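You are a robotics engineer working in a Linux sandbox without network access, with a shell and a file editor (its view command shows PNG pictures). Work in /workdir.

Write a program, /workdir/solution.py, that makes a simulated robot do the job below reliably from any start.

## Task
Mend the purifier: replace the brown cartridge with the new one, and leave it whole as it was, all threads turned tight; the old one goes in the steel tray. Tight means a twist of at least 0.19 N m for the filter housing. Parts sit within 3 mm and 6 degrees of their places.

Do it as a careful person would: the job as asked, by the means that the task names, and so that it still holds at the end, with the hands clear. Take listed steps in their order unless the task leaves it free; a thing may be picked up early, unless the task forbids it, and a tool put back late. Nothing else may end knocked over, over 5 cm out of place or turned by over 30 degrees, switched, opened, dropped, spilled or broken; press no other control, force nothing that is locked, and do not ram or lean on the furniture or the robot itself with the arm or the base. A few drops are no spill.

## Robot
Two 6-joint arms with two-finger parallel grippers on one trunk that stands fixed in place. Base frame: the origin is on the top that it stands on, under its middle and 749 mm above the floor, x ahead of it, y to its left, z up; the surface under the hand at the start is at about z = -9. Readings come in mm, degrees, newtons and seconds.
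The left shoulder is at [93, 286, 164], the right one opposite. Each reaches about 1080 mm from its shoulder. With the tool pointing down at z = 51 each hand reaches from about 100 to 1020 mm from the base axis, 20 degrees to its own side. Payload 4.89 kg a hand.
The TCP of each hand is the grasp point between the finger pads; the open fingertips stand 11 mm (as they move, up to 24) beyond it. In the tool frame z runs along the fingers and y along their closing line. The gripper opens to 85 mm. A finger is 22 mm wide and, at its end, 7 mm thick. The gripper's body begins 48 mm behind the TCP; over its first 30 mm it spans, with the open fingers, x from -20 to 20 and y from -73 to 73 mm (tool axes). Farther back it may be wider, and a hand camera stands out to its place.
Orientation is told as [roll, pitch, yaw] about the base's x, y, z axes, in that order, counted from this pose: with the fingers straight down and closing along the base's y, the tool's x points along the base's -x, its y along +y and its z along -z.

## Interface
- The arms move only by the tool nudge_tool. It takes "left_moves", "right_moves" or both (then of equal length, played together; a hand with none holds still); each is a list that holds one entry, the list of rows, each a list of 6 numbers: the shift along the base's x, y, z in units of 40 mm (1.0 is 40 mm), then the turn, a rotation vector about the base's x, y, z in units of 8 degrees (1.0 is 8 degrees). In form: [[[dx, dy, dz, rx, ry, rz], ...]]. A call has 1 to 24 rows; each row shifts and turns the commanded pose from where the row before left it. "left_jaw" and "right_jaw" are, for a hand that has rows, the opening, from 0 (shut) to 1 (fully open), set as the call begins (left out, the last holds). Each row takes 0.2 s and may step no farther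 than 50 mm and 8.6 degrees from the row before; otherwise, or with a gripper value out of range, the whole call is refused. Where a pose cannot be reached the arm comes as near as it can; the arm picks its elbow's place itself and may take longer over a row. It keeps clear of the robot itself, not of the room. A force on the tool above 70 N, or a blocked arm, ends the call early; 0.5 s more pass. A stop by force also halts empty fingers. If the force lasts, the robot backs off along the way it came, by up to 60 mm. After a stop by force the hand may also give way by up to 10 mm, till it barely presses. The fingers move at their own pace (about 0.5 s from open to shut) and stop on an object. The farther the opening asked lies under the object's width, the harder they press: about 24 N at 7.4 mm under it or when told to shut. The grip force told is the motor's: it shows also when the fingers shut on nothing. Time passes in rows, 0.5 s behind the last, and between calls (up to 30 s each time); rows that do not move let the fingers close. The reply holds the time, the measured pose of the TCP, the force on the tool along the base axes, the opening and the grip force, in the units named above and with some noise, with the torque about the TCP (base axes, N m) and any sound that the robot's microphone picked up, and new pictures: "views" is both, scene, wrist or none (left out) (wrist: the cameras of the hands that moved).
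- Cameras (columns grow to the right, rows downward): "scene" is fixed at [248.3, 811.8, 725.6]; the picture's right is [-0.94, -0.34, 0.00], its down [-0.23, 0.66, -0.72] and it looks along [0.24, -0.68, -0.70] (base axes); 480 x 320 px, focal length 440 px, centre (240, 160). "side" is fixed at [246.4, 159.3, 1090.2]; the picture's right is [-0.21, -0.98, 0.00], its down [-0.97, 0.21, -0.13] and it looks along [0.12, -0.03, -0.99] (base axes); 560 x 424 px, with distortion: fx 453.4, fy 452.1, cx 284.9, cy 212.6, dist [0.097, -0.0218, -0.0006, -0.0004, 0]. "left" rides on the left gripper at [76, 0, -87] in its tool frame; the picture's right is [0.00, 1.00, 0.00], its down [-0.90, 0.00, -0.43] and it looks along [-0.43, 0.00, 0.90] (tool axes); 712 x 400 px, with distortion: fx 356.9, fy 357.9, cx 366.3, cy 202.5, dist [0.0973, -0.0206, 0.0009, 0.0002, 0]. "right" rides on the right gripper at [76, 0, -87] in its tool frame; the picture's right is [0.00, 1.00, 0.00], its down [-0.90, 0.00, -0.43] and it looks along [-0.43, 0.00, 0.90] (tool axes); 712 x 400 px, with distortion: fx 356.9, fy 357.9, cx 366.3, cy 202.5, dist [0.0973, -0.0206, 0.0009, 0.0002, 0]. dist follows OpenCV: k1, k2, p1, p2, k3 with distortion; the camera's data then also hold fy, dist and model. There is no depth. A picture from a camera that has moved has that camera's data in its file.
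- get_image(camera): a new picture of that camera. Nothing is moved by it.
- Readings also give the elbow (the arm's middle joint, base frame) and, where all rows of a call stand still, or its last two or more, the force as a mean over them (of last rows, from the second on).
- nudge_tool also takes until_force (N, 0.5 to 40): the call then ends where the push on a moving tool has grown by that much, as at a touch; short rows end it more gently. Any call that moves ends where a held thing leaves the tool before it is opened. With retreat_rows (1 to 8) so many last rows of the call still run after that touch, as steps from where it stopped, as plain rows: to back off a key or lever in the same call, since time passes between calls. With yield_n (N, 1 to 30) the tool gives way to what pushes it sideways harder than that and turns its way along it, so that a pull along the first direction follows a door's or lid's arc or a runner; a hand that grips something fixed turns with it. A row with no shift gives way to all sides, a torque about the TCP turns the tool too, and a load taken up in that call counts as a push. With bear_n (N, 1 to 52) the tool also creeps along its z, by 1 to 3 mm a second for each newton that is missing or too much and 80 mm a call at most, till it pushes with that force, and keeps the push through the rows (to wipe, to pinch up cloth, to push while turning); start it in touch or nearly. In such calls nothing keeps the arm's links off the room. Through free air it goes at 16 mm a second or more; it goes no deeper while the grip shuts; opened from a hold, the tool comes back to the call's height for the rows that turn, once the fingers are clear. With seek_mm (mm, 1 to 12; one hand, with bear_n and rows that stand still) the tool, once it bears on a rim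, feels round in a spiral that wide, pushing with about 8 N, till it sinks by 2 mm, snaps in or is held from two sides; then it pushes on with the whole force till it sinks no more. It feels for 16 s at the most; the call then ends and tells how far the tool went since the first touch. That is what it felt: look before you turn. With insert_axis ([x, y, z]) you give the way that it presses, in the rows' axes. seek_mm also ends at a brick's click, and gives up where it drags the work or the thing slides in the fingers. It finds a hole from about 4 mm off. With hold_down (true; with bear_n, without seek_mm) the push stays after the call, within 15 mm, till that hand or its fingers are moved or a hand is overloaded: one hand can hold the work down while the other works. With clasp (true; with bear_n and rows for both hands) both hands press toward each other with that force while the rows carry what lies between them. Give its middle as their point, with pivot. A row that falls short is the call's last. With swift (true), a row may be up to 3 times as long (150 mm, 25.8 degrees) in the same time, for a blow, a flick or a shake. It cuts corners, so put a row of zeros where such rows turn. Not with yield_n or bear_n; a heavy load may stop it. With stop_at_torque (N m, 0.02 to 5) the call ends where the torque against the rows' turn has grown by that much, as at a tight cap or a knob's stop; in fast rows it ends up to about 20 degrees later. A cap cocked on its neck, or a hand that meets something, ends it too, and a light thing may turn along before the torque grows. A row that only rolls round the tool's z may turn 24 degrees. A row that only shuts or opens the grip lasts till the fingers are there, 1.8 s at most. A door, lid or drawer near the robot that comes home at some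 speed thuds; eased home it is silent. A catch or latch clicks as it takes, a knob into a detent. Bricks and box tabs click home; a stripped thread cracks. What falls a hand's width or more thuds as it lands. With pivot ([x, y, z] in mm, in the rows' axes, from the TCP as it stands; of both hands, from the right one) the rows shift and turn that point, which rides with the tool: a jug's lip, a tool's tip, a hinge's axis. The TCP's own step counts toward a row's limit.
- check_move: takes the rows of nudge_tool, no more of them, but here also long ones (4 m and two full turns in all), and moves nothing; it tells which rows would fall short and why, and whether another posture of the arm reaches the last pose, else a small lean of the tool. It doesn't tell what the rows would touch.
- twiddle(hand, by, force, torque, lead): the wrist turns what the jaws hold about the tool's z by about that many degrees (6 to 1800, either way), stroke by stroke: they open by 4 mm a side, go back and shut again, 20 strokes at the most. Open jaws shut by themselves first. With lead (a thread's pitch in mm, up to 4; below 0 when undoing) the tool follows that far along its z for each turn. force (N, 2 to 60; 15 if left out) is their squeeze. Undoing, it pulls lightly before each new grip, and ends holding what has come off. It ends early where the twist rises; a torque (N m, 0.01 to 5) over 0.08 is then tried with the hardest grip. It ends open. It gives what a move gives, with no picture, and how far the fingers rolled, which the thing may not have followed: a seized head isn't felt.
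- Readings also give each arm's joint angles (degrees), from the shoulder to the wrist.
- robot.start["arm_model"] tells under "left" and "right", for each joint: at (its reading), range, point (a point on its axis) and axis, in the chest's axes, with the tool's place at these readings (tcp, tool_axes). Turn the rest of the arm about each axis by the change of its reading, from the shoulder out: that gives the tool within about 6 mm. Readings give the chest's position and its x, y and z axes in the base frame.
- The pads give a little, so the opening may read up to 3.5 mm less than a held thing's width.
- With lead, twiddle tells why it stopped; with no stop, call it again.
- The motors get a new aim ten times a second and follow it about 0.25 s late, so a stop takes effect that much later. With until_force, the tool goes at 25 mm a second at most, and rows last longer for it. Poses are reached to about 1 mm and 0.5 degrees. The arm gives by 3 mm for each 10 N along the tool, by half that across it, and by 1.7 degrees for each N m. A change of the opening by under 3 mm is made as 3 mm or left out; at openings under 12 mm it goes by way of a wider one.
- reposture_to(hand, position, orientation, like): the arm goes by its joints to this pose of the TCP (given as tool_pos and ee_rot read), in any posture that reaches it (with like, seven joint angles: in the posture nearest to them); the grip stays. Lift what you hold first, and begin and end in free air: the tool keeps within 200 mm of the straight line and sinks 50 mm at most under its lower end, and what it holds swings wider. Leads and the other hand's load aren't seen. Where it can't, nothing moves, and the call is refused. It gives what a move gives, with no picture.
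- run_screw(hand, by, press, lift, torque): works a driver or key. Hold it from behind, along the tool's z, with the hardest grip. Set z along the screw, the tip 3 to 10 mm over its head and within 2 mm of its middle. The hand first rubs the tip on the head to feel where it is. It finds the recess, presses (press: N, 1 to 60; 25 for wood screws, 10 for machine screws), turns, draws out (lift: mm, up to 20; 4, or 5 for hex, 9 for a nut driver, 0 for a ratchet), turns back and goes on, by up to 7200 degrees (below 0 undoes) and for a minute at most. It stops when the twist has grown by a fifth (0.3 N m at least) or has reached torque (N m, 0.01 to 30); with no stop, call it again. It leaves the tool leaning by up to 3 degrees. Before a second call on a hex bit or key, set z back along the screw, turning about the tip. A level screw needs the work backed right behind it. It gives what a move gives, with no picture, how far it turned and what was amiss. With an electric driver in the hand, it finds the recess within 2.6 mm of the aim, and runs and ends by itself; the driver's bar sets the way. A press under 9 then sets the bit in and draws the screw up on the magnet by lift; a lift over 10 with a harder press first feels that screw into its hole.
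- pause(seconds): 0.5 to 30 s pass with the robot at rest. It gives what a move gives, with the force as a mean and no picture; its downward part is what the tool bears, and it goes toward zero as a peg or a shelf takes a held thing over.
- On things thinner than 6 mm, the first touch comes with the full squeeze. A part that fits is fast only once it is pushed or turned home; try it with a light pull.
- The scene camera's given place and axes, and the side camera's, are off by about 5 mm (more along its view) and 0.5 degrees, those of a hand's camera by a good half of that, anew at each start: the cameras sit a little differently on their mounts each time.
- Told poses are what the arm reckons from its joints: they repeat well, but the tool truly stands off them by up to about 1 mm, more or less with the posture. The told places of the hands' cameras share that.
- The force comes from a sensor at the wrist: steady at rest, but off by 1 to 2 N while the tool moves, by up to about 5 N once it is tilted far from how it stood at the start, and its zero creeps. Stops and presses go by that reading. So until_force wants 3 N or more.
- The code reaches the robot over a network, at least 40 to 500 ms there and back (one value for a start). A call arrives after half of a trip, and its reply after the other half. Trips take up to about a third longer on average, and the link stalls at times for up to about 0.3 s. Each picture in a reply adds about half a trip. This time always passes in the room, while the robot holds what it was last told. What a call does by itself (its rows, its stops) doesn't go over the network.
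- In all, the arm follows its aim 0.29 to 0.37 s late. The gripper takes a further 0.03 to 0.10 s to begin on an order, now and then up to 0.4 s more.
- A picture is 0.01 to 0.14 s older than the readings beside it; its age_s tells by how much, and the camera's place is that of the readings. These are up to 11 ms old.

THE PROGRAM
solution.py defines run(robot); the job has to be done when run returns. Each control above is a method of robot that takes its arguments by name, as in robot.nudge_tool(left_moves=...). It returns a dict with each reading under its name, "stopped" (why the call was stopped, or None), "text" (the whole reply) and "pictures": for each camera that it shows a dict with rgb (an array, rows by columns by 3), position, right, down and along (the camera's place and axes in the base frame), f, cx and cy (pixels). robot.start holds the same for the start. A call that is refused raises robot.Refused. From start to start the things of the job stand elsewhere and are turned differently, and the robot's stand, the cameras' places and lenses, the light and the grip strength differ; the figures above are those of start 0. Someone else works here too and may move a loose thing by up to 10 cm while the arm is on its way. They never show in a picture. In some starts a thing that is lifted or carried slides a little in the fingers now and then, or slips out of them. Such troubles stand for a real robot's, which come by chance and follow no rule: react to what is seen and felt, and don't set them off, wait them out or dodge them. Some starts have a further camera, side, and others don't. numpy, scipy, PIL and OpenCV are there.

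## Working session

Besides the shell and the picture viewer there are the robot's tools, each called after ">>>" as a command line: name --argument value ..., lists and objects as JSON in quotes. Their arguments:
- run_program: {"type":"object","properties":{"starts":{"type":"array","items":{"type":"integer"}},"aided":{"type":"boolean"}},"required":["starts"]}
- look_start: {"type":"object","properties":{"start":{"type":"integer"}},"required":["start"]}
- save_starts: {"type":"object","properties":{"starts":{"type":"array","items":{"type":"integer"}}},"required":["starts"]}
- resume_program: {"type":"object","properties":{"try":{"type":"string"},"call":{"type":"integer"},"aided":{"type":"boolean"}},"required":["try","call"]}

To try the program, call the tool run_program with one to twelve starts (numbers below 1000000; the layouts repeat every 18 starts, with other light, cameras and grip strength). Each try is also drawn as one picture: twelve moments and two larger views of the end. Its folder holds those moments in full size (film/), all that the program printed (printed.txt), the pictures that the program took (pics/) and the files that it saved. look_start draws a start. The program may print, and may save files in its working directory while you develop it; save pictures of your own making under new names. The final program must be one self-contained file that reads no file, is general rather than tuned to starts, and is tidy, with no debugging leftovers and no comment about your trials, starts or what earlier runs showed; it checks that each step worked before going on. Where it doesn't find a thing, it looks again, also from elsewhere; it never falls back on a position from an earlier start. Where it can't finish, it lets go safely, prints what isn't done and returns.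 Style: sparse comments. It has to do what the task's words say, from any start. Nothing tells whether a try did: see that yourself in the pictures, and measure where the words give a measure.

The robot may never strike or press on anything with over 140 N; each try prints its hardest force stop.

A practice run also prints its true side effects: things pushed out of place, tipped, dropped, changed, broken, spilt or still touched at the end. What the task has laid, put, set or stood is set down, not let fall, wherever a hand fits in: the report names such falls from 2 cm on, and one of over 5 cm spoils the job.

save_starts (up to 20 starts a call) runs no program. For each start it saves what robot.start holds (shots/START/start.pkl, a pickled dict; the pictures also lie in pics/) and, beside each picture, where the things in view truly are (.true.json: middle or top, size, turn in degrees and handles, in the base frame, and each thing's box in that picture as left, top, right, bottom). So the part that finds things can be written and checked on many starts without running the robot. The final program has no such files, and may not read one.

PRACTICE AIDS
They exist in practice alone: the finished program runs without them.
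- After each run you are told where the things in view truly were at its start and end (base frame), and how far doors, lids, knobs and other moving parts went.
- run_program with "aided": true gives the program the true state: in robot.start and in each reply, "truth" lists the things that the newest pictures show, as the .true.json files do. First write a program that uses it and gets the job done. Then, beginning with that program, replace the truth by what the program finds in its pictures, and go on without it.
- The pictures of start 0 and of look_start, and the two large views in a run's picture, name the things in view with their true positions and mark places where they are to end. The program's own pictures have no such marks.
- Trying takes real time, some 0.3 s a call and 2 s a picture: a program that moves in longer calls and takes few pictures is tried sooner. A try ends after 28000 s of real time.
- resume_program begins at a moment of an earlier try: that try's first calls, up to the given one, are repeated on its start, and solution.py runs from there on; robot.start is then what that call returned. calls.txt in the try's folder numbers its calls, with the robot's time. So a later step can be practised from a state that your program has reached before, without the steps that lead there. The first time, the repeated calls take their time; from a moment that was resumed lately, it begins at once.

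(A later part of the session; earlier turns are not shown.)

```bash
cd /workdir && ls && ls dev src && cat dev/faults2.py && cat dev/faults.py && cat build.sh && wc -l src/*
```

```text
__pycache__
build.sh
dev
pics
runs
shots
solution.py
src
start0
dev:
70_job_old.txt
base.py
collect.py
faults.py
faults2.py
mont.py
news.py
offline.py
plan1.txt
rec.py
resume.py
spy.py
sub.py
t_b.py
t_c.py
t_chk.py
t_col.py
t_drop.py
t_f.py
t_f2.py
t_f3.py
t_f4.py
t_fake.py
t_g.py
t_h.py
t_map.py
t_margin.py
t_mc.py
t_o.py
t_p.py
t_plan.py
t_plan2.py
t_plate.py
t_replay.py
t_s.py
t_search.py
t_tmp.py
t_why.py
truth_eyes.py
vis.py
why.py

src:
10_geometry.py
20_things.py
30_arm.py
40_vision.py
50_rig.py
60_eyes.py
70_job.py
"usage: faults2.py run ...; two random drops at each start but those of the runs named"
import sys,json
skip=[json.load(open(f'/workdir/runs/{r}/pics/000_scene.json'))['position'] for r in sys.argv[1:]]
open('/workdir/solution.py','a').write("""
KINDS = [('stand the new','new',10,22),('bar off','bar',6,14),('unscrew','housing',22,35),('cage off','cage',16,27),('brown','old',5,16),('new cartridge in','new',6,14),('cage back','cage',15,26),('tight','housing',20,33),('bar back','bar',7,15)]
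def plan(start):
    if not hasattr(S, 'plan'):
        p = np.array(start['pictures']['scene']['position']); r = np.random.default_rng(np.abs(p * 10).astype(int))
        S.plan = [(k[0], k[1], int(r.integers(*k[2:]))) for k in (KINDS[i] for i in sorted(r.choice(9, 2, replace=False)))]
        if any(length(p - q) < .3 for q in %r): S.plan = []
    return S.plan
_follow2, _attempt2 = Hand.follow, Job.attempt
def attempt2(self, what, *a):
    S.what, S.rows = what, 0; return _attempt2(self, what, *a)
Job.attempt = attempt2
def follow2(self, poses, jaw=None, **k):
    todo = plan(self.rig.robot.start)
    if todo and todo[0][0] in S.what and todo[0][1] in self.load:
        n = todo[0][2] - S.rows; S.rows += len(poses)
        if n < len(poses) and 'views' not in k:
            if n > 0 and not _follow2(self, poses[:n], jaw, **k): return False
            log('DROP', todo.pop(0), self.pose.p); w = self.opening
            _follow2(self, [self.aim], w + 5); _follow2(self, [self.aim], w - 14)
            self.rig.reply['stopped'] = 'dropped'; return False
    return _follow2(self, poses, jaw, **k)
Hand.follow = follow2
""" % skip)
"usage: faults.py '{start: [(step word, piece, rows), ...]}' ; appends the fault injection to solution.py"
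import sys,pickle
plan={tuple(pickle.load(open(f'/workdir/shots/{s}/start.pkl','rb'))['left_tool_pos']):v for s,v in eval(sys.argv[1]).items()}
open('/workdir/solution.py','a').write('''
PLAN = %r
_follow2, _attempt2 = Hand.follow, Job.attempt
def attempt2(self, what, *a):
    S.what, S.rows = what, 0; return _attempt2(self, what, *a)
Job.attempt = attempt2
def follow2(self, poses, jaw=None, **k):
    todo = PLAN.get(tuple(self.rig.robot.start['left_tool_pos']), [])
    if todo and todo[0][0] in S.what and todo[0][1] in self.load:
        n = todo[0][2] - S.rows; S.rows += len(poses)
        if n < len(poses) and 'views' not in k:
            if n > 0 and not _follow2(self, poses[:n], jaw, **k): return False
            log('DROP', todo.pop(0), self.pose.p); w = self.opening
            _follow2(self, [self.aim], w + 5); _follow2(self, [self.aim], w - 14)
            self.rig.reply['stopped'] = 'dropped'; return False
    return _follow2(self, poses, jaw, **k)
Hand.follow = follow2
''' % plan)
#!/bin/bash
cd /workdir; cat src/*.py > solution.py; [ "$1" = final ] || cat dev/spy.py >> solution.py; python3 -m py_compile solution.py && wc -l solution.py
   84 src/10_geometry.py
  156 src/20_things.py
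   97 src/30_arm.py
  263 src/40_vision.py
  216 src/50_rig.py
  181 src/60_eyes.py
  519 src/70_job.py
 1516 total
```

```bash
cd /workdir && cat src/70_job.py
```

```text
# ---------------------------------------------------------------- handling the pieces

SPARE, DRAG, MOVES = 18.0, 34.0, 4
LEAD, STROKES, TIGHT = 2.5, 20, 0.30
FEELING = np.r_[np.zeros((1, 3)), 1.1 * circle(6), 2.2 * circle(10)]


def turns(name):
    return range(0, 360, 180 if name == "bar" else 30)


def top_grip(name, yaw, lean):
    return tool(PIECES[name].grip * UP, yaw, lean)


def cross_width(name):
    """In a cross grip, the bar is taken by the ends of its handle."""
    return 43 if name == "bar" else PIECES[name].width


def cross_grip(name, pose, height, lean):
    """A grip across a piece, with the hand leaning by so much from the piece's axis towards its y."""
    depth = 0 if name == "bar" else 9
    return (pose * tool(height * UP, np.copysign(90, lean), lean)).back(finger_reach(cross_width(name)) - depth)


def cross_grips(thing):
    """The grips across a piece, each with its cost and with a pose of the piece that goes with it."""
    poses = [(0, thing.pose), (0, thing.pose * spun(180))]
    if thing.name != "bar":
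        flips = [Pose(), Pose(CARTRIDGE_HEIGHT * UP, turn([180, 0, 0]))][:1 + (thing.name in CARTRIDGES)]
        ends = [thing.pose * flip for flip in flips]
        ends = [level(end.p, heading(end.R[:, 2]) + 90) * Pose(R=turn([end.tilt(), 0, 0])) for end in ends]
        poses = [(abs(roll), end * spun(roll)) for end, roll in product(ends, (0, -12, 12, -24, 24))]
        if thing.pose.tilt() < UPRIGHT:
            poses = [(0, thing.pose * spun(roll)) for roll in range(0, 180, 20)]
    for (cost, pose), (rank, height) in product(poses, enumerate(PIECES[thing.name].across)):
        for lean, side in product((1, 30, 45, 60, 75, 90, 105, 120), (1, -1)):
            yield cost + 5 * rank + abs(lean - 45) / 10, pose, cross_grip(thing.name, pose, height, lean * side)


class Worker:
    def __init__(self, robot):
        self.rig = Rig(robot)
        self.eyes, self.things = Eyes(self.rig), self.rig.things
        self.reserved, self.loosened = np.zeros((0, 4)), False
        self.ways = list(product((0, -25, 25), self.rig.hands))

    def room(self, hand, name, load=None, spare=SPARE, **options):
        ignore = [*filter(self.rig.seated, PIECES)] if self.rig.seated(name) else self.rig.nested(name)
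        return Room(hand, PIECES[name].width + spare, ignore, load, **options)

    def clear(self, hand):
        if length(hand.aim.p - hand.rest.p) > 5:
            hand.go(hand.rest, OPEN)

    def withdraw(self):
        for hand in self.rig.hands:
            self.clear(hand)

    def grasp(self, hand, name, grip, watch=None, spare=SPARE, shy=SHY):
        watched = self.things[watch or name]
        relative = watched.pose.inverse() * grip
        hand.go(grip.back(HOVER), PIECES[name].width + spare, shy)
        self.eyes.confirm(hand, watched.name, 12)
        hand.move((watched.pose * relative).back(HOVER))
        hand.engaged = True
        if hand.touch(watched.pose * relative, 5, force=6):
            hand.failed.append(hand.aim)
            self.eyes.lose(watched.name, "cannot be reached: the fingers met something")
        if not watch:
            self.eyes.confirm(hand, name, 4)
            hand.move(watched.pose * relative)
        self.close(hand, name)

    def close(self, hand, name):
        hand.jaw(PIECES[name].width - 14)
        self.check_grip(hand, name)

    def check_grip(self, hand, name):
        if all(abs(hand.opening - width) > 4 for width in (PIECES[name].width, cross_width(name))):
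            hand.load = {}
            self.eyes.lose(name, "is not in the fingers")

    def release(self, hand):
        hand.load, hand.engaged = {}, False
        hand.jaw(hand.opening + SPARE)
        hand.move(hand.aim.back(HOVER), 20)

    def lift(self, hand, name, shift):
        hand.load = {thing.name: hand.pose.inverse() * thing.pose for thing in self.rig.group(name)[0]}
        self.eyes.handled.add(name)
        low = hand.aim
        if hand.touch(low + shift, 5, force=10):
            self.check_grip(hand, name)
            hand.touch(low, 5, force=10)
            hand.load = {}
            raise Trouble(f"the {name} does not come free")
        hand.engaged = False
        self.check_grip(hand, name)

    def take(self, name, ways=None):
        """Takes a standing piece by its top and lifts it, in the first of the ways that has room; gives the hand."""
        for lean, hand in (ways or self.ways) if self.things[name].pose.tilt() < UPRIGHT else ():
            grips = [self.things[name].pose * top_grip(name, yaw, lean) for yaw in turns(name)]
            for _, grip in self.room(hand, name).ranked(grips)[:1]:
                self.clear(hand.other)
                self.grasp(hand, name, grip)
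                if name == "housing" and self.rig.seated(name):
                    self.unscrew(hand)
                self.lift(hand, name, (PIECES[name].entry + 20) * UP)
                return hand
        return None

    def fetch(self, name, ways=None):
        for _ in range(MOVES):
            if hand := self.take(name, ways):
                return hand
            self.free(name)
        raise Trouble(f"the {name} leaves no room for a hand")

    def clearance(self, name, points):
        """How much room there is for a piece at each of these points on the table."""
        nested, points = self.rig.nested(name), np.array(points)
        obstacles = Obstacles([thing for thing in self.things.values() if thing.name not in nested])
        gaps = [obstacles.gaps(np.c_[points + z * UP, np.zeros(len(points))]) for z in (10, 120)]
        gaps += [length(points + 100 * UP - sphere[:3]) - sphere[3] for sphere in (*self.reserved, *POLE)]
        gaps += [length((points - hand.arm.root * hand.arm.mirror)[:, :2]) - 200 for hand in self.rig.hands]
        return np.min(gaps, axis=0)

    def spots(self, name):
        """Free places on the table from which the left hand can take a piece again, the handiest first."""
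        left, grid = self.rig.left, self.eyes.bare
        gaps = self.clearance(name, grid)
        chosen = []
        for i in np.argsort(0.15 * length(grid - self.things["purifier"].pose.p) - np.minimum(gaps, 80)):
            if gaps[i] > 55 and all(length(grid[i] - spot) > 45 for spot in chosen):
                chosen.append(grid[i])
                grips = [tool(grid[i] + PIECES[name].grip * UP, yaw) for yaw in (0, 90, 180, 270)]
                if self.room(left, name).ranked(grips):
                    yield grid[i]

    def parking(self, hand, name, offset, origin, suits=None, lying=False):
        """A place for a held piece that the hand can get to. A lying one must be easy to stand up from there."""
        room, group = self.room(hand, name, {name: offset}), self.rig.group(name)[0]
        posture = group[0].tipped(TILTS[name][lying])
        if not lying:
            posture += -min(group[0].pose.inverse()(thing.pose.p)[2] for thing in group) * UP
        for spot in islice(filter(suits, (Pose(spot) * posture for spot in self.spots(name))), 25):
            places = [level(spot.p - posture.p, yaw) * posture for yaw in range(0, 360, 30)]
            if lying:
                places = [place for place in places if self.handy(name, place)]
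            for merit, goal in room.ranked([place * offset.inverse() for place in places])[:3]:
                if merit > 8 and room.route(origin, goal + 50 * UP):
                    return goal * offset
        return None

    def handy(self, name, pose):
        grips = [cross_grip(name, pose, PIECES[name].across[0], lean) for lean in (45, -45)]
        return any(merit > 15 for merit, _ in self.room(self.rig.left, name).ranked(grips))

    def set_down(self, hand, name, place, ground=None):
        """Stands a held piece at a place on the table, or in the thing named as its ground."""
        hand.go(place * hand.load[name].inverse() + (70 if ground else 50) * UP)
        self.check_grip(hand, name)
        view = self.eyes.held(hand, name)
        if ground:
            self.eyes.confirm(hand, ground, 8, view)
        goal = place * hand.load[name].inverse()
        hand.move(goal + (hand.aim.p - goal.p) * UP)
        if hand.touch(goal + 18 * UP, 5) or not hand.touch(goal + -15 * UP, 1):
            self.check_grip(hand, name)
            self.reserved = np.r_[self.reserved, [np.r_[place(100 * UP), 0]]]
            raise Trouble(f"the {name} did not meet the ground where it should")
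        self.check_grip(hand, name)
        self.release(hand)
        put(self.rig.group(name)[0], place)
        self.eyes.confirm(hand, name, 12)

    def park(self, hand, name, suits=None):
        held = hand, name, hand.load[name], hand.aim
        if not (place := self.parking(*held, suits) or self.parking(*held, lying=True)):
            raise Trouble(f"there is no free place for the {name}")
        self.set_down(hand, name, place)

    def turn_over(self, name):
        """Takes a piece across and sets it on its foot, or else lays it down where that can be done."""
        tight, options = {"spare": cross_width(name) + 9 - PIECES[name].width, "shy": 0}, []
        rooms = {hand: self.room(hand, name, **tight) for hand in self.rig.hands}
        for hand, (cost, pose, grip) in product(rooms, cross_grips(self.things[name])):
            options += [(min(merit, 25) - cost + 10 * (hand is self.rig.left), hand, grip, pose)
                        for merit, _ in rooms[hand].ranked([grip])]
        options.sort(key=first, reverse=True)
        for hand in rooms:
            hand.jaw(cross_width(name) + 9)
        for lying, (_, hand, grip, pose) in product((False, True), options):
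            offset, shift = grip.inverse() * pose, 25 * UP - 50 * grip.R[:, 2]
            if (lying or offset.tilt() > 115) and hand.reaches(grip, rooms[hand]):
                if place := self.parking(hand, name, offset, grip + shift, lying=lying):
                    put(self.rig.group(name)[0], pose)
                    self.grasp(hand, name, grip, **tight)
                    self.lift(hand, name, shift)
                    self.set_down(hand, name, place)
                    return True
        return False

    def drag_out(self, name):
        """Drags or rolls a low piece under the shut fingertips, towards where there is more room."""
        thing = self.things[name]
        points = thing.pose(np.vstack([part.corners for part in thing.parts]))
        top = points[points[:, 2] > points[:, 2].max() - 1].mean(axis=0)
        side = max(circle(16), key=lambda side: self.clearance(name, thing.pose(thing.corners) + DRAG * side).min())
        poses = [tool(top + 3 * UP - 5 * side, heading(side) + yaw, lean).back(finger_reach(0))
                 for lean, yaw in product((0, 10, -10, 25, -25), (0, 180))]
        for hand in self.rig.hands:
            hand.jaw(0)
            room = Room(hand, 0, self.rig.nested(name), shy=0)
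            for _, pose in room.ranked(poses[:6]) + room.ranked(poses[6:]):
                if room.gap(pose + DRAG * side) > 2 and hand.reaches(pose, room):
                    hand.go(pose.back(HOVER), shy=0)
                    self.eyes.confirm(hand, name, 3)
                    hand.move(pose + 10 * UP, 10)
                    hand.engaged = True
                    if hand.touch(pose + -8 * UP, 1, force=3):
                        hand.move(hand.aim + -1.5 * UP)
                        hand.touch(hand.aim + DRAG * side, 3, force=10)
                    hand.move(hand.aim + 30 * UP)
                    self.eyes.lose(name, "had to be dragged into the open")

    def binned(self, name):
        return np.all(np.abs(self.things["tray"].pose.inverse()(self.things[name].centre)) < (62, 52, 50))

    def make_room(self, name):
        """Takes the nearest loose piece away from this one; false if there is none to take."""
        obstacle, centre = Obstacles([self.things[name]]), self.things[name].centre
        gaps = {n: obstacle.gaps(placed(self.things[n].pose, self.things[n].beads)).min() for n in PIECES
                if self.rig.nested(n)[0] == n != name and not self.rig.seated(n) and not self.binned(n)}
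        for other in sorted((n for n in gaps if gaps[n] < 60), key=gaps.get):
            if hand := self.take(other):
                self.park(hand, other, lambda place: length(place.p - centre) > 170)
            if hand or self.turn_over(other):
                return True
        return False

    def free(self, name):
        """One move towards having a tipped or hemmed-in piece stand in the open."""
        self.withdraw()
        loose = not self.rig.seated(name)
        if not (loose and self.turn_over(name) or self.make_room(name)):
            if loose and (name == "bar" or abs(self.things[name].pose.tilt() - 90) < 30):
                self.drag_out(name)
            self.eyes.lose(name, "is where no hand can take it")

    def stand_up(self, name):
        for _ in range(MOVES):
            if self.things[name].pose.tilt() > UPRIGHT:
                self.free(name)

    def insert(self, name):
        """Brings a piece down on its seat and keeps hold of it."""
        hand, piece = self.fetch(name), PIECES[name]
        room = Room(hand, piece.width + SPARE, PIECES)
        goals = [self.rig.seat(name) * spun(yaw) * hand.load[name].inverse() for yaw in turns(name)]
        options = room.ranked(goals[:1] * (name in ("bar", "cage"))) or room.ranked(goals)
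        if not options:
            raise Trouble(f"there is no room to put the {name} in with this grip")
        twist = self.rig.seat(name).inverse() * options[0][1] * hand.load[name]
        hand.go(options[0][1] + (piece.entry + 25) * UP)
        for shift in FEELING:
            self.check_grip(hand, name)
            self.eyes.confirm(hand, "purifier", 4, self.eyes.held(hand, name))
            goal = self.rig.seat(name) * twist * hand.load[name].inverse() + shift
            hand.move(goal + (hand.aim.p - goal.p) * UP)
            met = hand.touch(goal + -6 * UP, 2)
            self.check_grip(hand, name)
            height = hand.pose.p[2] - goal.p[2]
            if met and height < piece.slack:
                put(self.rig.group(name)[0], self.rig.seat(name) * twist + (name == "housing") * height * UP)
                hand.load, hand.engaged = {}, True
                return hand
            hand.move(hand.aim + 5 * UP)
        hand.move(goal + (piece.entry + 25) * UP, 10)
        raise Trouble(f"the {name} does not go onto its seat")

    def swing(self, hand, way):
        """How far the upright tool can roll, anticlockwise for a way of 1."""
        room, angle = Room(hand, PIECES["housing"].width + 12, PIECES), 0
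        while (way * hand.joints[5] + angle < 155
               and room.gap(hand.aim * spun(-way * (angle + 10))) > 1):
            angle += 10
        return way * angle

    def regrip(self, hand, way):
        """Takes a fresh, upright hold of the housing, with the wrist wound back."""
        hand.jaw(PIECES["housing"].width + 12)
        hand.aim = hand.pose
        hand.move(tool(self.things["housing"].pose(PIECES["housing"].grip * UP), heading(-hand.aim.R[:, 0])))
        hand.roll(self.swing(hand, -way))
        self.close(hand, "housing")

    def stroke(self, hand, way, step, torque):
        """Turns the housing along its thread; gives the angle, and whether the torque ended it."""
        angle, before = self.swing(hand, way), hand.joints[5]
        free = hand.roll(angle, step, LEAD * angle / 360, stop_at_torque=torque)
        self.check_grip(hand, "housing")
        angle = hand.joints[5] - before
        self.things["housing"].pose += LEAD * angle / 360 * UP
        return abs(angle), not free

    def unscrew(self, hand):
        """Turns the housing till a light pull lifts it. A thread that binds is first turned in a little."""
        binds = self.loosened
        for _ in range(STROKES):
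            if binds:
                self.regrip(hand, -1)
                hand.roll(-50, 10, stop_at_torque=0.12)
            self.regrip(hand, 1)
            _, binds = self.stroke(hand, 1, 23, 0.3 if self.loosened else 1.2)
            self.loosened |= not binds
            low = hand.aim
            if not hand.touch(low + 5 * UP, 0.6):
                self.things["housing"].pose += 5 * UP
                return
            hand.move(low, 2)
        raise Trouble("the housing does not come off its thread")

    def tighten(self, hand):
        turned = 0.0
        for _ in range(STROKES):
            self.regrip(hand, -1)
            angle, stopped = self.stroke(hand, -1, 10, 0.12)
            turned += angle
            while stopped and hand.joints[5] > -170:
                hand.roll(-3)
                twist = hand.twist()
                if twist > TIGHT and hand.twist() > TIGHT:
                    if turned < 540:
                        raise Trouble("the housing binds before it is down")
                    return
                stopped = twist > 0.08
        raise Trouble("the housing does not get tight")


# ---------------------------------------------------------------- the job

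ATTEMPTS = 10
SURVEY_SHIFTS = (0, 0, 0), (-40, 70, 20), (80, -60, 0)


class Job(Worker):
    def pulls(self, cage, holder, hold):
        """The other hand's grips on the stopper while the cage is held, with their merits, the best first."""
        body, found = holder.body(hold, PIECES["cage"].width), []
        room = self.room(holder.other, "stopper", other=body, shy=0)
        for yaw in (180, 150, 210, 30, 330):
            pull = top_grip("stopper", heading(hold.R[:, 2]) + yaw, 0) + cage(CAGE_HEIGHT * UP)
            if min(room.gap(pull), room.gap(pull.back(HOVER))) > 6:
                found.append((min(bead_gap(placed(pull, room.gripper), room.other_arm) - 17, 40), pull, room))
        return sorted(found, key=first, reverse=True)

    def side_hold(self, cage):
        """The best hand and its pose to hold the cage from the side, if there is room for that."""
        holds = [tool(cage(55 * UP), yaw, pitch).back(4) for yaw, pitch in product(range(0, 360, 5), (-55, -65))]
        options = [(min(merit, pull[0]) + 30 * abs(hold.R[2, 2]), hand, hold) for hand in self.rig.hands
                   for merit, hold in self.room(hand, "cage").ranked(holds) for pull in self.pulls(cage, hand, hold)]
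        return max(options, key=first, default=())[1:]

    def prepare(self):
        """Keeps the room for holding the cage free of parked things."""
        if plan := self.side_hold(self.things["cage"].pose):
            hand, hold = plan
            self.reserved = np.vstack([hand.body(hold.back(distance), OPEN) for distance in (0, HOVER)])

    def take_off(self, name):
        if self.rig.seated(name) or "old" in self.rig.nested(name):
            self.park(self.fetch(name), name)

    def draw_stopper(self):
        cage = self.things["cage"]
        if cage.pose.tilt() > UPRIGHT or not self.side_hold(cage.pose):
            self.park(self.fetch("cage"), "cage", self.side_hold)
        if not (plan := self.side_hold(cage.pose)):
            raise Trouble("there is no room to hold the cage")
        holder, hold = plan
        puller = holder.other
        self.clear(puller)
        self.grasp(holder, "cage", hold, watch="cage")
        puller.jaw(PIECES["stopper"].width + SPARE)
        pulls = self.pulls(cage.pose, holder, holder.aim)
        pull = next((pull for _, pull, room in pulls if puller.reaches(pull, room)), None)
        if pull is None:
            holder.failed.append(hold)
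            raise Trouble("the hands are in each other's way")
        self.grasp(puller, "stopper", pull, watch="cage", shy=0)
        low = puller.aim
        if not puller.move(low + 22 * UP, 2) or puller.opening < PIECES["stopper"].width - 4:
            raise Trouble("the stopper did not come out")
        puller.touch(low + 7.5 * UP, 1, force=3)
        self.things["stopper"].pose = cage.pose + (CAGE_HEIGHT + 4.8) * UP
        self.release(puller)
        self.clear(puller)
        self.release(holder)
        self.reserved = np.zeros((0, 4))

    def tray_place(self, hand, grip):
        """The merit of the best place in the tray for the brown cartridge with this grip, and that place."""
        room, found = Room(hand, PIECES["old"].width + SPARE, ["old", "tray"]), []
        for x, y in product((0, -32, 32), (0, -22, 22)):
            spot = self.things["tray"].pose((x, y, TRAY_FLOOR))
            goals = [level(spot, yaw) * grip for yaw in turns("old")]
            found += [(merit - np.hypot(x, y) / 6, goal * grip.inverse()) for merit, goal in room.ranked(goals)]
        return max(found, key=first, default=(-99, None))

    def discard(self):
        if self.binned("old"):
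            return
        merits = {(lean, hand): self.tray_place(hand, top_grip("old", 0, lean))[0] for lean, hand in self.ways}
        hand = self.fetch("old", sorted(merits, key=lambda way: -min(merits[way], 10)))
        _, place = self.tray_place(hand, hand.load["old"].inverse())
        if place is None:
            raise Trouble(f"the {hand.name} hand has no room at the tray")
        self.set_down(hand, "old", place, "tray")

    def put_on(self, *names):
        for name in names:
            if not self.rig.seated(name, 4):
                hand = self.insert(name)
                self.release(hand)
                self.eyes.confirm(hand, name, 3)

    def press_stopper(self):
        top = self.things["cage"].pose((CAGE_HEIGHT + 13 + finger_reach(0)) * UP)
        for hand in self.rig.hands:
            for _, home in Room(hand, 0, PIECES).ranked([tool(top, yaw) for yaw in turns("stopper")])[:1]:
                self.clear(hand.other)
                hand.go(home + 30 * UP, 0)
                hand.move(home + 11 * UP)
                hand.touch(home + -8 * UP, 0.6)
                for force in (25, 33, 40):
                    hand.touch(home + -20 * UP, 1, force=force)
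                    height = hand.pose.p[2] - home.p[2]
                    if height < 2:
                        break
                hand.move(home + 50 * UP)
                if abs(height) > 2.5:
                    raise Trouble("the stopper does not go home")
                self.things["stopper"].pose = self.rig.seat("stopper")
                return
        raise Trouble("no hand has room at the stopper")

    def close_housing(self):
        hand = self.insert("housing")
        self.tighten(hand)
        self.things["housing"].pose = self.rig.seat("housing")
        self.release(hand)
        self.eyes.confirm(hand, "housing", 3)

    def steps(self):
        return [("find the things", self.prepare),
                ("stand the new cartridge up", self.stand_up, "new"),
                ("take the locking bar off", self.take_off, "bar"),
                ("unscrew the housing", self.take_off, "housing"),
                ("draw the stopper", self.draw_stopper),
                ("take the cage off", self.take_off, "cage"),
                ("put the brown cartridge in the tray", self.discard),
                ("put the new cartridge in", self.put_on, "new"),
                ("put the cage back", self.put_on, "new", "cage"),
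                ("press the stopper home", self.press_stopper),
                ("screw the housing tight", self.close_housing),
                ("put the locking bar back", self.put_on, "bar"),
                ("take the hands away", self.withdraw)]

    def back_off(self):
        """Lets go of whatever is not being carried, the upper hand first."""
        for hand in sorted(self.rig.hands, key=lambda hand: -hand.aim.p[2]):
            if hand.engaged and not hand.load:
                self.release(hand)
                self.clear(hand)
            for name in list(hand.load)[:1]:
                with suppress(Trouble):
                    self.check_grip(hand, name)

    def unload(self):
        for hand in self.rig.hands:
            for name in list(hand.load)[:1]:
                self.clear(hand.other)
                self.park(hand, name)

    def attempt(self, what, step, *arguments):
        for count in range(ATTEMPTS):
            try:
                self.back_off()
                if self.eyes.lost:
                    self.eyes.survey(SURVEY_SHIFTS[:1 + count // 2])
                self.unload()
                step(*arguments)
                return True
            except (Trouble, self.rig.robot.Refused) as trouble:
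                print(f"Trying to {what}: {trouble}")
        return False

    def give_up(self):
        for step in (self.back_off, self.unload, self.withdraw):
            with suppress(Trouble, self.rig.robot.Refused):
                step()


def run(robot):
    job = Job(robot)
    steps = job.steps()
    while steps and job.attempt(*steps[0]):
        del steps[0]
    if steps:
        job.give_up()
        print("Not done: " + ", ".join(map(first, steps)))
    else:
        print("The cartridge is replaced and the purifier is closed.")
```

```bash
cd /workdir && cat src/50_rig.py src/60_eyes.py
```

```text
# ---------------------------------------------------------------- moving

POLE = np.r_[beads((0, 0, 0), (0, 0, 80), 60), beads((0, 0, 100), (-170, 0, 900), 40)]
OPEN, HOVER, UPRIGHT = 85.0, 70.0, 12.0
SLANTS = (0, 0), (0.6, 0), (0, 0.6), (-0.6, 0), (0, -0.6)
SHY = 27.0  # nearer to itself than this, the robot may refuse to go


class Room:
    """The free space round one arm and its load; the other arm rests unless its body is given."""

    def __init__(self, hand, opening, ignore=(), load=None, other=None, shy=SHY):
        things, load = hand.rig.things, load or {}
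        self.arm, self.table, self.failed, self.shy = hand.arm, hand.rig.table, hand.failed, shy
        self.obstacles = Obstacles([t for n, t in things.items() if n not in ignore and n not in load])
        self.gripper = hand_beads(opening)
        self.carried = np.vstack([self.gripper] + [placed(at, things[n].beads) for n, at in load.items()])
        self.other = hand.other.body(hand.other.rest, OPEN) if other is None else other
        self.other_arm = self.other[:-len(self.gripper)]

    def gap(self, pose):
        joints = self.arm.joints(pose)
        if joints is None:
            return -1e3
        foot, inner, outer = self.arm.links(joints)
        hand = placed(pose, self.carried)
        gripper = hand[:len(self.gripper)]
        moving, links = np.r_[gripper, outer], np.r_[inner, outer]
        if (moving[:, 2] - moving[:, 3]).min() < self.table + 1:
            return -1e2
        padded = np.r_[inner + [0, 0, 0, 2], outer + [0, 0, 0, 18], hand]
        return min(self.obstacles.gaps(padded).min(), bead_gap(np.r_[links, hand], POLE),
                   bead_gap(hand, np.r_[foot, inner, self.other]),
                   bead_gap(gripper, np.r_[foot, inner, self.other_arm]) - self.shy,
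                   bead_gap(links, self.other) - SHY, 6 * (self.arm.limits[2, 1] - joints[2]))

    def ranked(self, poses):
        """The poses that leave room to come and go, each with its merit, the best first."""
        found = []
        for pose in poses:
            least = self.gap(pose)
            if least > 2:
                ways = ((0.5, 0), (1, 0), (0, 2), (1, 2))
                least = min(least, *(self.gap(pose.back(back * HOVER) + up * HOVER * UP) for back, up in ways))
            if least > 2:
                tried = sum(length(p.p - pose.p) < 150 and length(turn_of(p.R.T @ pose.R)) < 20 for p in self.failed)
                found.append((min(least, 35) / (1 + tried) - abs(self.arm.joints(pose)[5]) / 40, pose))
        return sorted(found, key=first, reverse=True)

    def raised(self, pose, height, slant):
        outward = (pose.p - self.arm.root * self.arm.mirror) * [1, 1, 0]
        return pose + (height - pose.p[2]) * (UP + slant * outward / length(outward))

    def route(self, origin, goal):
        """Up, across and down to the goal, no higher than it takes to stay clear."""
        at_origin, at_goal = self.gap(origin), self.gap(goal)
        ways = product(SLANTS, (20, 6), (0, 40, 80, 120, 170, 230, 300))
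        for slants, margin, rise in ways if at_goal > 1 else ():
            height = max(origin.p[2], goal.p[2]) + rise
            a, b = self.raised(origin, height, slants[0]), self.raised(goal, height, slants[1])
            qa, qb = self.arm.joints(a), self.arm.joints(b)
            if qa is None or qb is None:
                continue
            n = int(max(np.abs(qb - qa).max() / 5, length(b.p - a.p) / 20)) + 1
            across = [self.arm.pose(qa + (qb - qa) * i / n) for i in range(1, n)] + [b]
            legs = [(line(origin, a, 20), min(0.4 * margin, at_origin - 2)),
                    (across, np.clip(min(self.gap(a + 80 * UP), self.gap(b + 80 * UP)) - 2, 1, margin)),
                    (line(b, goal, 20), min(0.4 * margin, at_goal - 1))]
            if all(self.gap(pose) >= need for leg, need in legs for pose in leg):
                return thinned([origin] + [pose for leg, _ in legs for pose in leg])
        return None


def thinned(path):
    """Drops the first pose and all that a row can step over."""
    kept = [path[0]]
    for pose, following in zip(path[1:], path[2:]):
        if length(following.p - kept[-1].p) > 45 or length(turn_of(following.R @ kept[-1].R.T)) > 8:
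            kept += line(kept[-1], pose)
    return kept[1:] + line(kept[-1], path[-1])


class Hand:
    def __init__(self, rig, name):
        self.rig, self.name, self.arm = rig, name, Arm(name, rig.reply)
        self.aim = self.pose
        self.rest = tool(np.multiply((480, 420, 400), self.arm.mirror))
        self.load, self.engaged, self.failed = {}, False, []

    def read(self, key):
        return np.array(self.rig.reply[f"{self.name}_{key}"], float)

    @property
    def pose(self):
        angles = Rotation.from_euler("xyz", self.read("ee_rot"), degrees=True)
        return Pose(self.read("tool_pos"), angles.as_matrix() @ DOWN)

    @property
    def joints(self):
        return np.delete(self.read("joint angles"), 2)

    @property
    def opening(self):
        return float(self.read("opening"))

    @property
    def other(self):
        return self.rig.right if self is self.rig.left else self.rig.left

    def body(self, pose=None, opening=None):
        joints = self.joints if pose is None else self.arm.joints(pose)
        gripper = placed(pose or self.pose, hand_beads(opening or self.opening))
        return np.vstack([*self.arm.links(joints), gripper])

    def rows(self, poses):
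        rows = [np.r_[(b.p - a.p) / 40, turn_of(b.R @ a.R.T) / 8].tolist() for a, b in zip([self.aim] + poses, poses)]
        return {self.name + "_moves": [rows]}

    def reaches(self, grip, room):
        """Whether there is a way to a grip that the robot allows, with the fingers as they are."""
        path = room.route(self.aim, grip.back(HOVER))
        if path is None:
            return False
        sparse = path[::-1][::len(path) // 23 + 1][::-1]
        return "short" not in self.rig.robot.check_move(**self.rows(sparse + [grip]))["text"]

    def follow(self, poses, jaw=None, **options):
        """Moves through the poses; false if the move was stopped."""
        if jaw is not None:
            options[self.name + "_jaw"] = float(np.clip(jaw / OPEN, 0, 1))
        while poses:
            stretch, poses = poses[:24], poses[24:]
            self.rig.reply = self.rig.robot.nudge_tool(**self.rows(stretch), **options)
            stopped = self.rig.reply["stopped"]
            self.aim = self.pose if stopped else stretch[-1]
            for name, offset in self.load.items():
                self.rig.things[name].pose = self.pose * offset
            if stopped:
                return False
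            if "out of reach" in self.rig.reply["text"] and length(self.pose.p - self.aim.p) > 2:
                self.failed.append(self.aim)
                self.aim = self.pose
                raise Trouble(f"the {self.name} arm fell short")
        return True

    def move(self, goal, step=45.0, **options):
        return self.follow(line(self.aim, goal, step), **options)

    def jaw(self, opening):
        return self.follow([self.aim], jaw=opening)

    def touch(self, goal, step, force=4.0):
        """Moves towards the goal; true if something was met on the way."""
        return not self.move(goal, step, until_force=force)

    def roll(self, angle, step=23.0, rise=0.0, **options):
        """Turns the upright tool anticlockwise, as seen from above."""
        n = int(np.ceil(abs(angle) / step))
        return self.follow([Pose(self.aim.p + rise * t * UP, self.aim.R @ turn(-angle * t * UP))
                            for t in np.arange(1, n + 1) / max(n, 1)], **options)

    def twist(self, readings=2):
        """The mean torque about the vertical."""
        total = 0.0
        for _ in range(readings):
            self.rig.reply = self.rig.robot.pause(seconds=0.5)
            total += self.read("wrist_torque")[2]
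        return total / readings

    def go(self, goal, jaw=None, shy=SHY):
        if jaw is not None and jaw < self.opening - 3:
            self.jaw(jaw)
        room = Room(self, max(jaw or 0, self.opening), load=self.load, other=self.other.body(), shy=shy)
        path = room.route(self.aim, goal)
        if path is None:
            self.failed.append(goal)
            raise Trouble(f"the {self.name} hand has no free way to {goal.p.round()}")
        if not self.follow(path, jaw) or length(self.pose.p - goal.p) > 4:
            self.aim = self.pose
            raise Trouble(f"the {self.name} hand was stopped: {self.rig.reply['stopped']}")


class Rig:
    def __init__(self, robot):
        self.robot, self.reply = robot, robot.start
        self.things, self.table = {}, -5.0
        self.hands = self.left, self.right = Hand(self, "left"), Hand(self, "right")

    def seat(self, name):
        return self.things["purifier"].pose * Pose(PIECES[name].seat)

    def seated(self, name, height=17):
        off = self.seat(name).inverse() * self.things[name].pose
        return off.tilt() < UPRIGHT and length(off.p[:2]) < 6 and abs(off.p[2]) < height and not self.holder(name)

    def holder(self, name):
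        return next((hand for hand in self.hands if name in hand.load), None)

    def nested(self, name):
        """The pieces that share a place with this one, itself included."""
        inverse = self.things[name].pose.inverse()
        return [n for n in PIECES if self.holder(n) is self.holder(name)
                and length(inverse(self.things[n].centre) / [12, 12, 140]) < 1]

    def group(self, name):
        """A thing and what moves with it, and all other things."""
        riders = []
        if name == "purifier":
            riders = [n for n in PIECES if n in self.things and self.seated(n)]
        elif name == "cage":
            pinned = length(self.things["stopper"].pose.p - self.things[name].pose(CAGE_HEIGHT * UP)) < 2
            riders = [n for n in self.nested(name) if n == "stopper" or pinned and n in CARTRIDGES]
        group = [self.things[n] for n in [name] + riders]
        return group, [thing for thing in self.things.values() if thing not in group]


# ---------------------------------------------------------------- looking

LEVEL = (5, 5, 0.3, 0, 0, 4)
FREE = (5, 5, 6, 0, 0, 4)
TUMBLED = (5, 5, 6, 6, 6, 6)
GRIPPED = (2, 0.5, 2, 0.3, 3, 0.3)


class Eyes:
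    def __init__(self, rig):
        self.rig, self.things = rig, rig.things
        self.mounts = {hand: Pose() for hand in rig.hands}
        self.lost, self.handled = {*FIXTURES, "new"}, {*PIECES} - {"new"}
        self.misses = {name: [] for name in SHAPES}
        self.calibrated, self.bare, self.background = False, np.zeros((0, 3)), []

    def look(self, hand):
        hand.follow([hand.aim], views="wrist")
        hand.aim = hand.pose
        robot = np.r_[hand.body(), hand.other.body()]
        return View(self.rig.reply["pictures"][hand.name], self.mounts[hand], robot)

    def tour(self, stops):
        """Each hand's views, with its poses, from those of the stops that it can get to."""
        seen = {hand: {} for hand in self.rig.hands}
        for hand, pose in stops:
            with suppress(Trouble):
                hand.go(pose, None if hand.load else OPEN)
                view = self.look(hand)
                seen[hand][view] = hand.pose
        return seen

    def mount_by_fingers(self, hand, seen):
        """The open fingers in its pictures tell where on the hand a camera sits."""
        camera, fingers = None, Thing("fingers", Pose())
        views = [copy(view) for view in seen]
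        for view, pose in zip(views, seen.values()):
            camera = view.told = pose.inverse() * view.told
            view.remount(Pose())
        seeds = []
        for depth in range(-15, 16, 3) if views else ():
            fingers.pose = Pose(camera.p * depth / length(camera.p))
            seeds.append(fingers.pose + slide(views, [fingers], [], 8, 0.5)[1])
        if best_fit(views, [fingers], [], seeds, (4, 4, 4, 0, 0, 0.2), camera) < FOUND:
            raise Trouble(f"the {hand.name} camera does not show its fingers")
        self.mounts[hand] = camera.inverse() * fingers.pose.inverse() * camera
        for view in seen:
            view.remount(self.mounts[hand])

    def orient(self, views):
        """Its two housings look alike, so the plinth alone tells which way round the purifier stands."""
        group, _ = self.rig.group("purifier")
        ways = [group[0].pose, group[0].pose * level((SPAN, 0, 0), 180)]
        housings = [Thing("housing", pose + HOUSING_Z * UP) for pose in ways]
        put(group, max(ways, key=lambda pose: fit(views, [Thing("plinth", pose)], housings, LEVEL)))

    def calibrate(self, seen):
        """Close views round the purifier give the table's height and the tilt of the cameras."""
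        left, right = self.rig.hands
        above = self.rig.seat("bar")(90 * UP)
        ranked = [Room(left, OPEN).ranked([tool(above, yaw + d) for d in (0, 30, 60)]) for yaw in (-150, -30, 90)]
        stops = sorted((options[0][1] for options in ranked if options), key=lambda pose: left.arm.joints(pose)[5])
        close = list(self.tour([(left, pose) for pose in stops])[left])
        group, others = self.rig.group("purifier")
        fit(close + list(seen[left]), group, others, FREE, askew=0.4)
        if fit(close, group, others, FREE) < FOUND:
            raise Trouble("the purifier does not show from close by")
        fit(list(seen[right]), group, others, np.zeros(6), askew=0.2)
        self.mounts = {hand: list(seen[hand])[0].mount for hand in seen}
        self.rig.table, self.calibrated = group[0].pose.p[2], True
        for name in ("cage", "stopper", "old"):
            self.things[name] = Thing(name, self.rig.seat(name))

    def ground(self, views, sought=None):
        """Points on all that the thing sought can rest on."""
        known = [thing for thing in self.things.values() if thing.name not in {*self.lost, sought}]
        ground, self.bare = table_top(views, known, self.rig.table)
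        for thing in known if sought in PIECES else ():
            inside = np.abs(thing.pose.inverse()(ground) - thing.parts[0].centre) < thing.parts[0].half
            ground[inside[:, 0] & inside[:, 1], 2] += FLOORS.get(thing.name, 0)
        return ground

    def among(self, name):
        group, others = self.rig.group(name)
        return group, [thing for thing in others if thing.name not in self.lost]

    def guesses(self, views, name):
        """Batches of poses to try a thing at, the usual ones first, each with its spread."""
        group, others = self.among(name)
        ground = self.ground(views, name)
        yield [group[0].pose] + resting(views, group, others, ground, TILTS[name]), LEVEL
        if name in PIECES:
            yield lodged(views, group, others, self.rig.table, [0]), FREE
            caught = lodged(views, group, others, self.rig.table, [15, 35])
            yield caught + resting(views, group, others, ground, [15, 35, 55, 75, 110]), TUMBLED

    def search(self, views, name):
        """Finds a thing anew. Once it has been handled, what showed before the work began cannot be it."""
        group, others = self.among(name)
        before, found = group[0].pose, None
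        least = FOUND if name in {*self.lost, *FIXTURES} else CLEAR
        for poses, spread in self.guesses(views, name):
            best = least
            for guess in poses:
                score, pose = best_fit(views, group, others, [guess], spread if self.calibrated else FREE), group[0].pose
                merit = score - 0.08 * sum(length(group[0].centre - miss) < 30 for miss in self.misses[name])
                unchanged = guess is before or spread == FREE or name not in self.handled
                if merit > best and (unchanged or score > fit(self.background, group, others, spread) + 0.15):
                    found, best, least = pose, merit, merit + 0.08
            put(group, before)
            if spread == FREE and found and (least > 0.74 or name not in self.handled and not self.misses[name]):
                break
        put(group, found or before)
        if name in self.lost and not found:
            raise Trouble(f"the {name} is nowhere to be seen")

    def trace(self, views, name, reach, least):
        """Whether a thing shows within reach of where it should be; if so, its pose is corrected."""
        group, others = self.among(name)
        before = group[0].pose
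        poses = [before, before + slide(views, group, others, reach, reach / 12)[1]]
        if best_fit(views, group, others, poses, LEVEL, favour=0.08) >= least:
            return True
        put(group, before)
        return False

    def in_sight(self, views, name):
        if name in PIECES and (self.rig.holder(name) or self.rig.nested(name)[0] != name):
            return False
        thing, others = self.things[name], self.among(name)[1]
        return any(view.shows(thing.pose(thing.corners), others).mean() > 0.7 for view in views)

    def survey(self, shifts):
        """Looks over the table, once for each shift of the viewpoints, and finds what is lost or was moved."""
        left, right = self.rig.hands
        stops = [(left, 540, 400), (left, 350, 420), (right, 370, -110), (right, 350, -310), (left, 350, 130)]
        seen = self.tour([(hand, tool((x, y, 400), 0, 20) + shift) for (hand, x, y), shift in product(stops, shifts)])
        views = [*seen[left], *seen[right]]
        if not self.calibrated:
            for hand in seen:
                self.mount_by_fingers(hand, seen[hand])
            away = level(-1e4 * UP, -90)
            self.things.update({name: Thing(name, away) for name in self.lost})
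            self.things.update({name: Thing(name, self.rig.seat(name)) for name in ("bar", "housing")})
            self.search(views, "purifier")
            self.orient(views)
            self.rig.table = self.things["purifier"].pose.p[2]
            self.search(views, "leaflet")
            self.calibrate(seen)
            self.lost -= {"purifier", "leaflet"}
        for name in (*FIXTURES, *PIECES):
            if name in self.lost or self.in_sight(views, name) and not self.trace(views, name, 6, CLEAR):
                self.search(views, name)
            self.lost.discard(name)
        self.ground(views)
        self.background = self.background or views

    def lose(self, name, why):
        self.lost.add("cage" if name == "stopper" else name)
        if name not in self.handled:
            self.misses[name] = self.misses[name][-2:] + [self.things[name].centre]
        raise Trouble(f"the {name} {why}")

    def confirm(self, hand, name, reach, view=None):
        if not self.trace([view or self.look(hand)], name, reach, CONFIRMED):
            hand.failed.append(hand.aim)
            self.lose(name, "is not where it was")

    def held(self, hand, name):
        """Measures how a piece sits in the fingers, and gives the view."""
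        view, (group, others) = self.look(hand), self.rig.group(name)
        slid = [hand.pose * Pose((x, 0, z), turn([0, angle, 0])) * hand.load[name]
                for x, z, angle in product((-4, 0, 4), (-4, 0, 4, 8, 12), range(-15, 16, 5))]
        if fit([view], group, others, GRIPPED, hand.pose) < 0.8:
            pose = group[0].pose
            if best_fit([view], group, others, [pose] + slid, GRIPPED, hand.pose, 0.08) < CONFIRMED:
                put(group, pose)
        hand.load = {thing.name: hand.pose.inverse() * thing.pose for thing in group}
        return view
```

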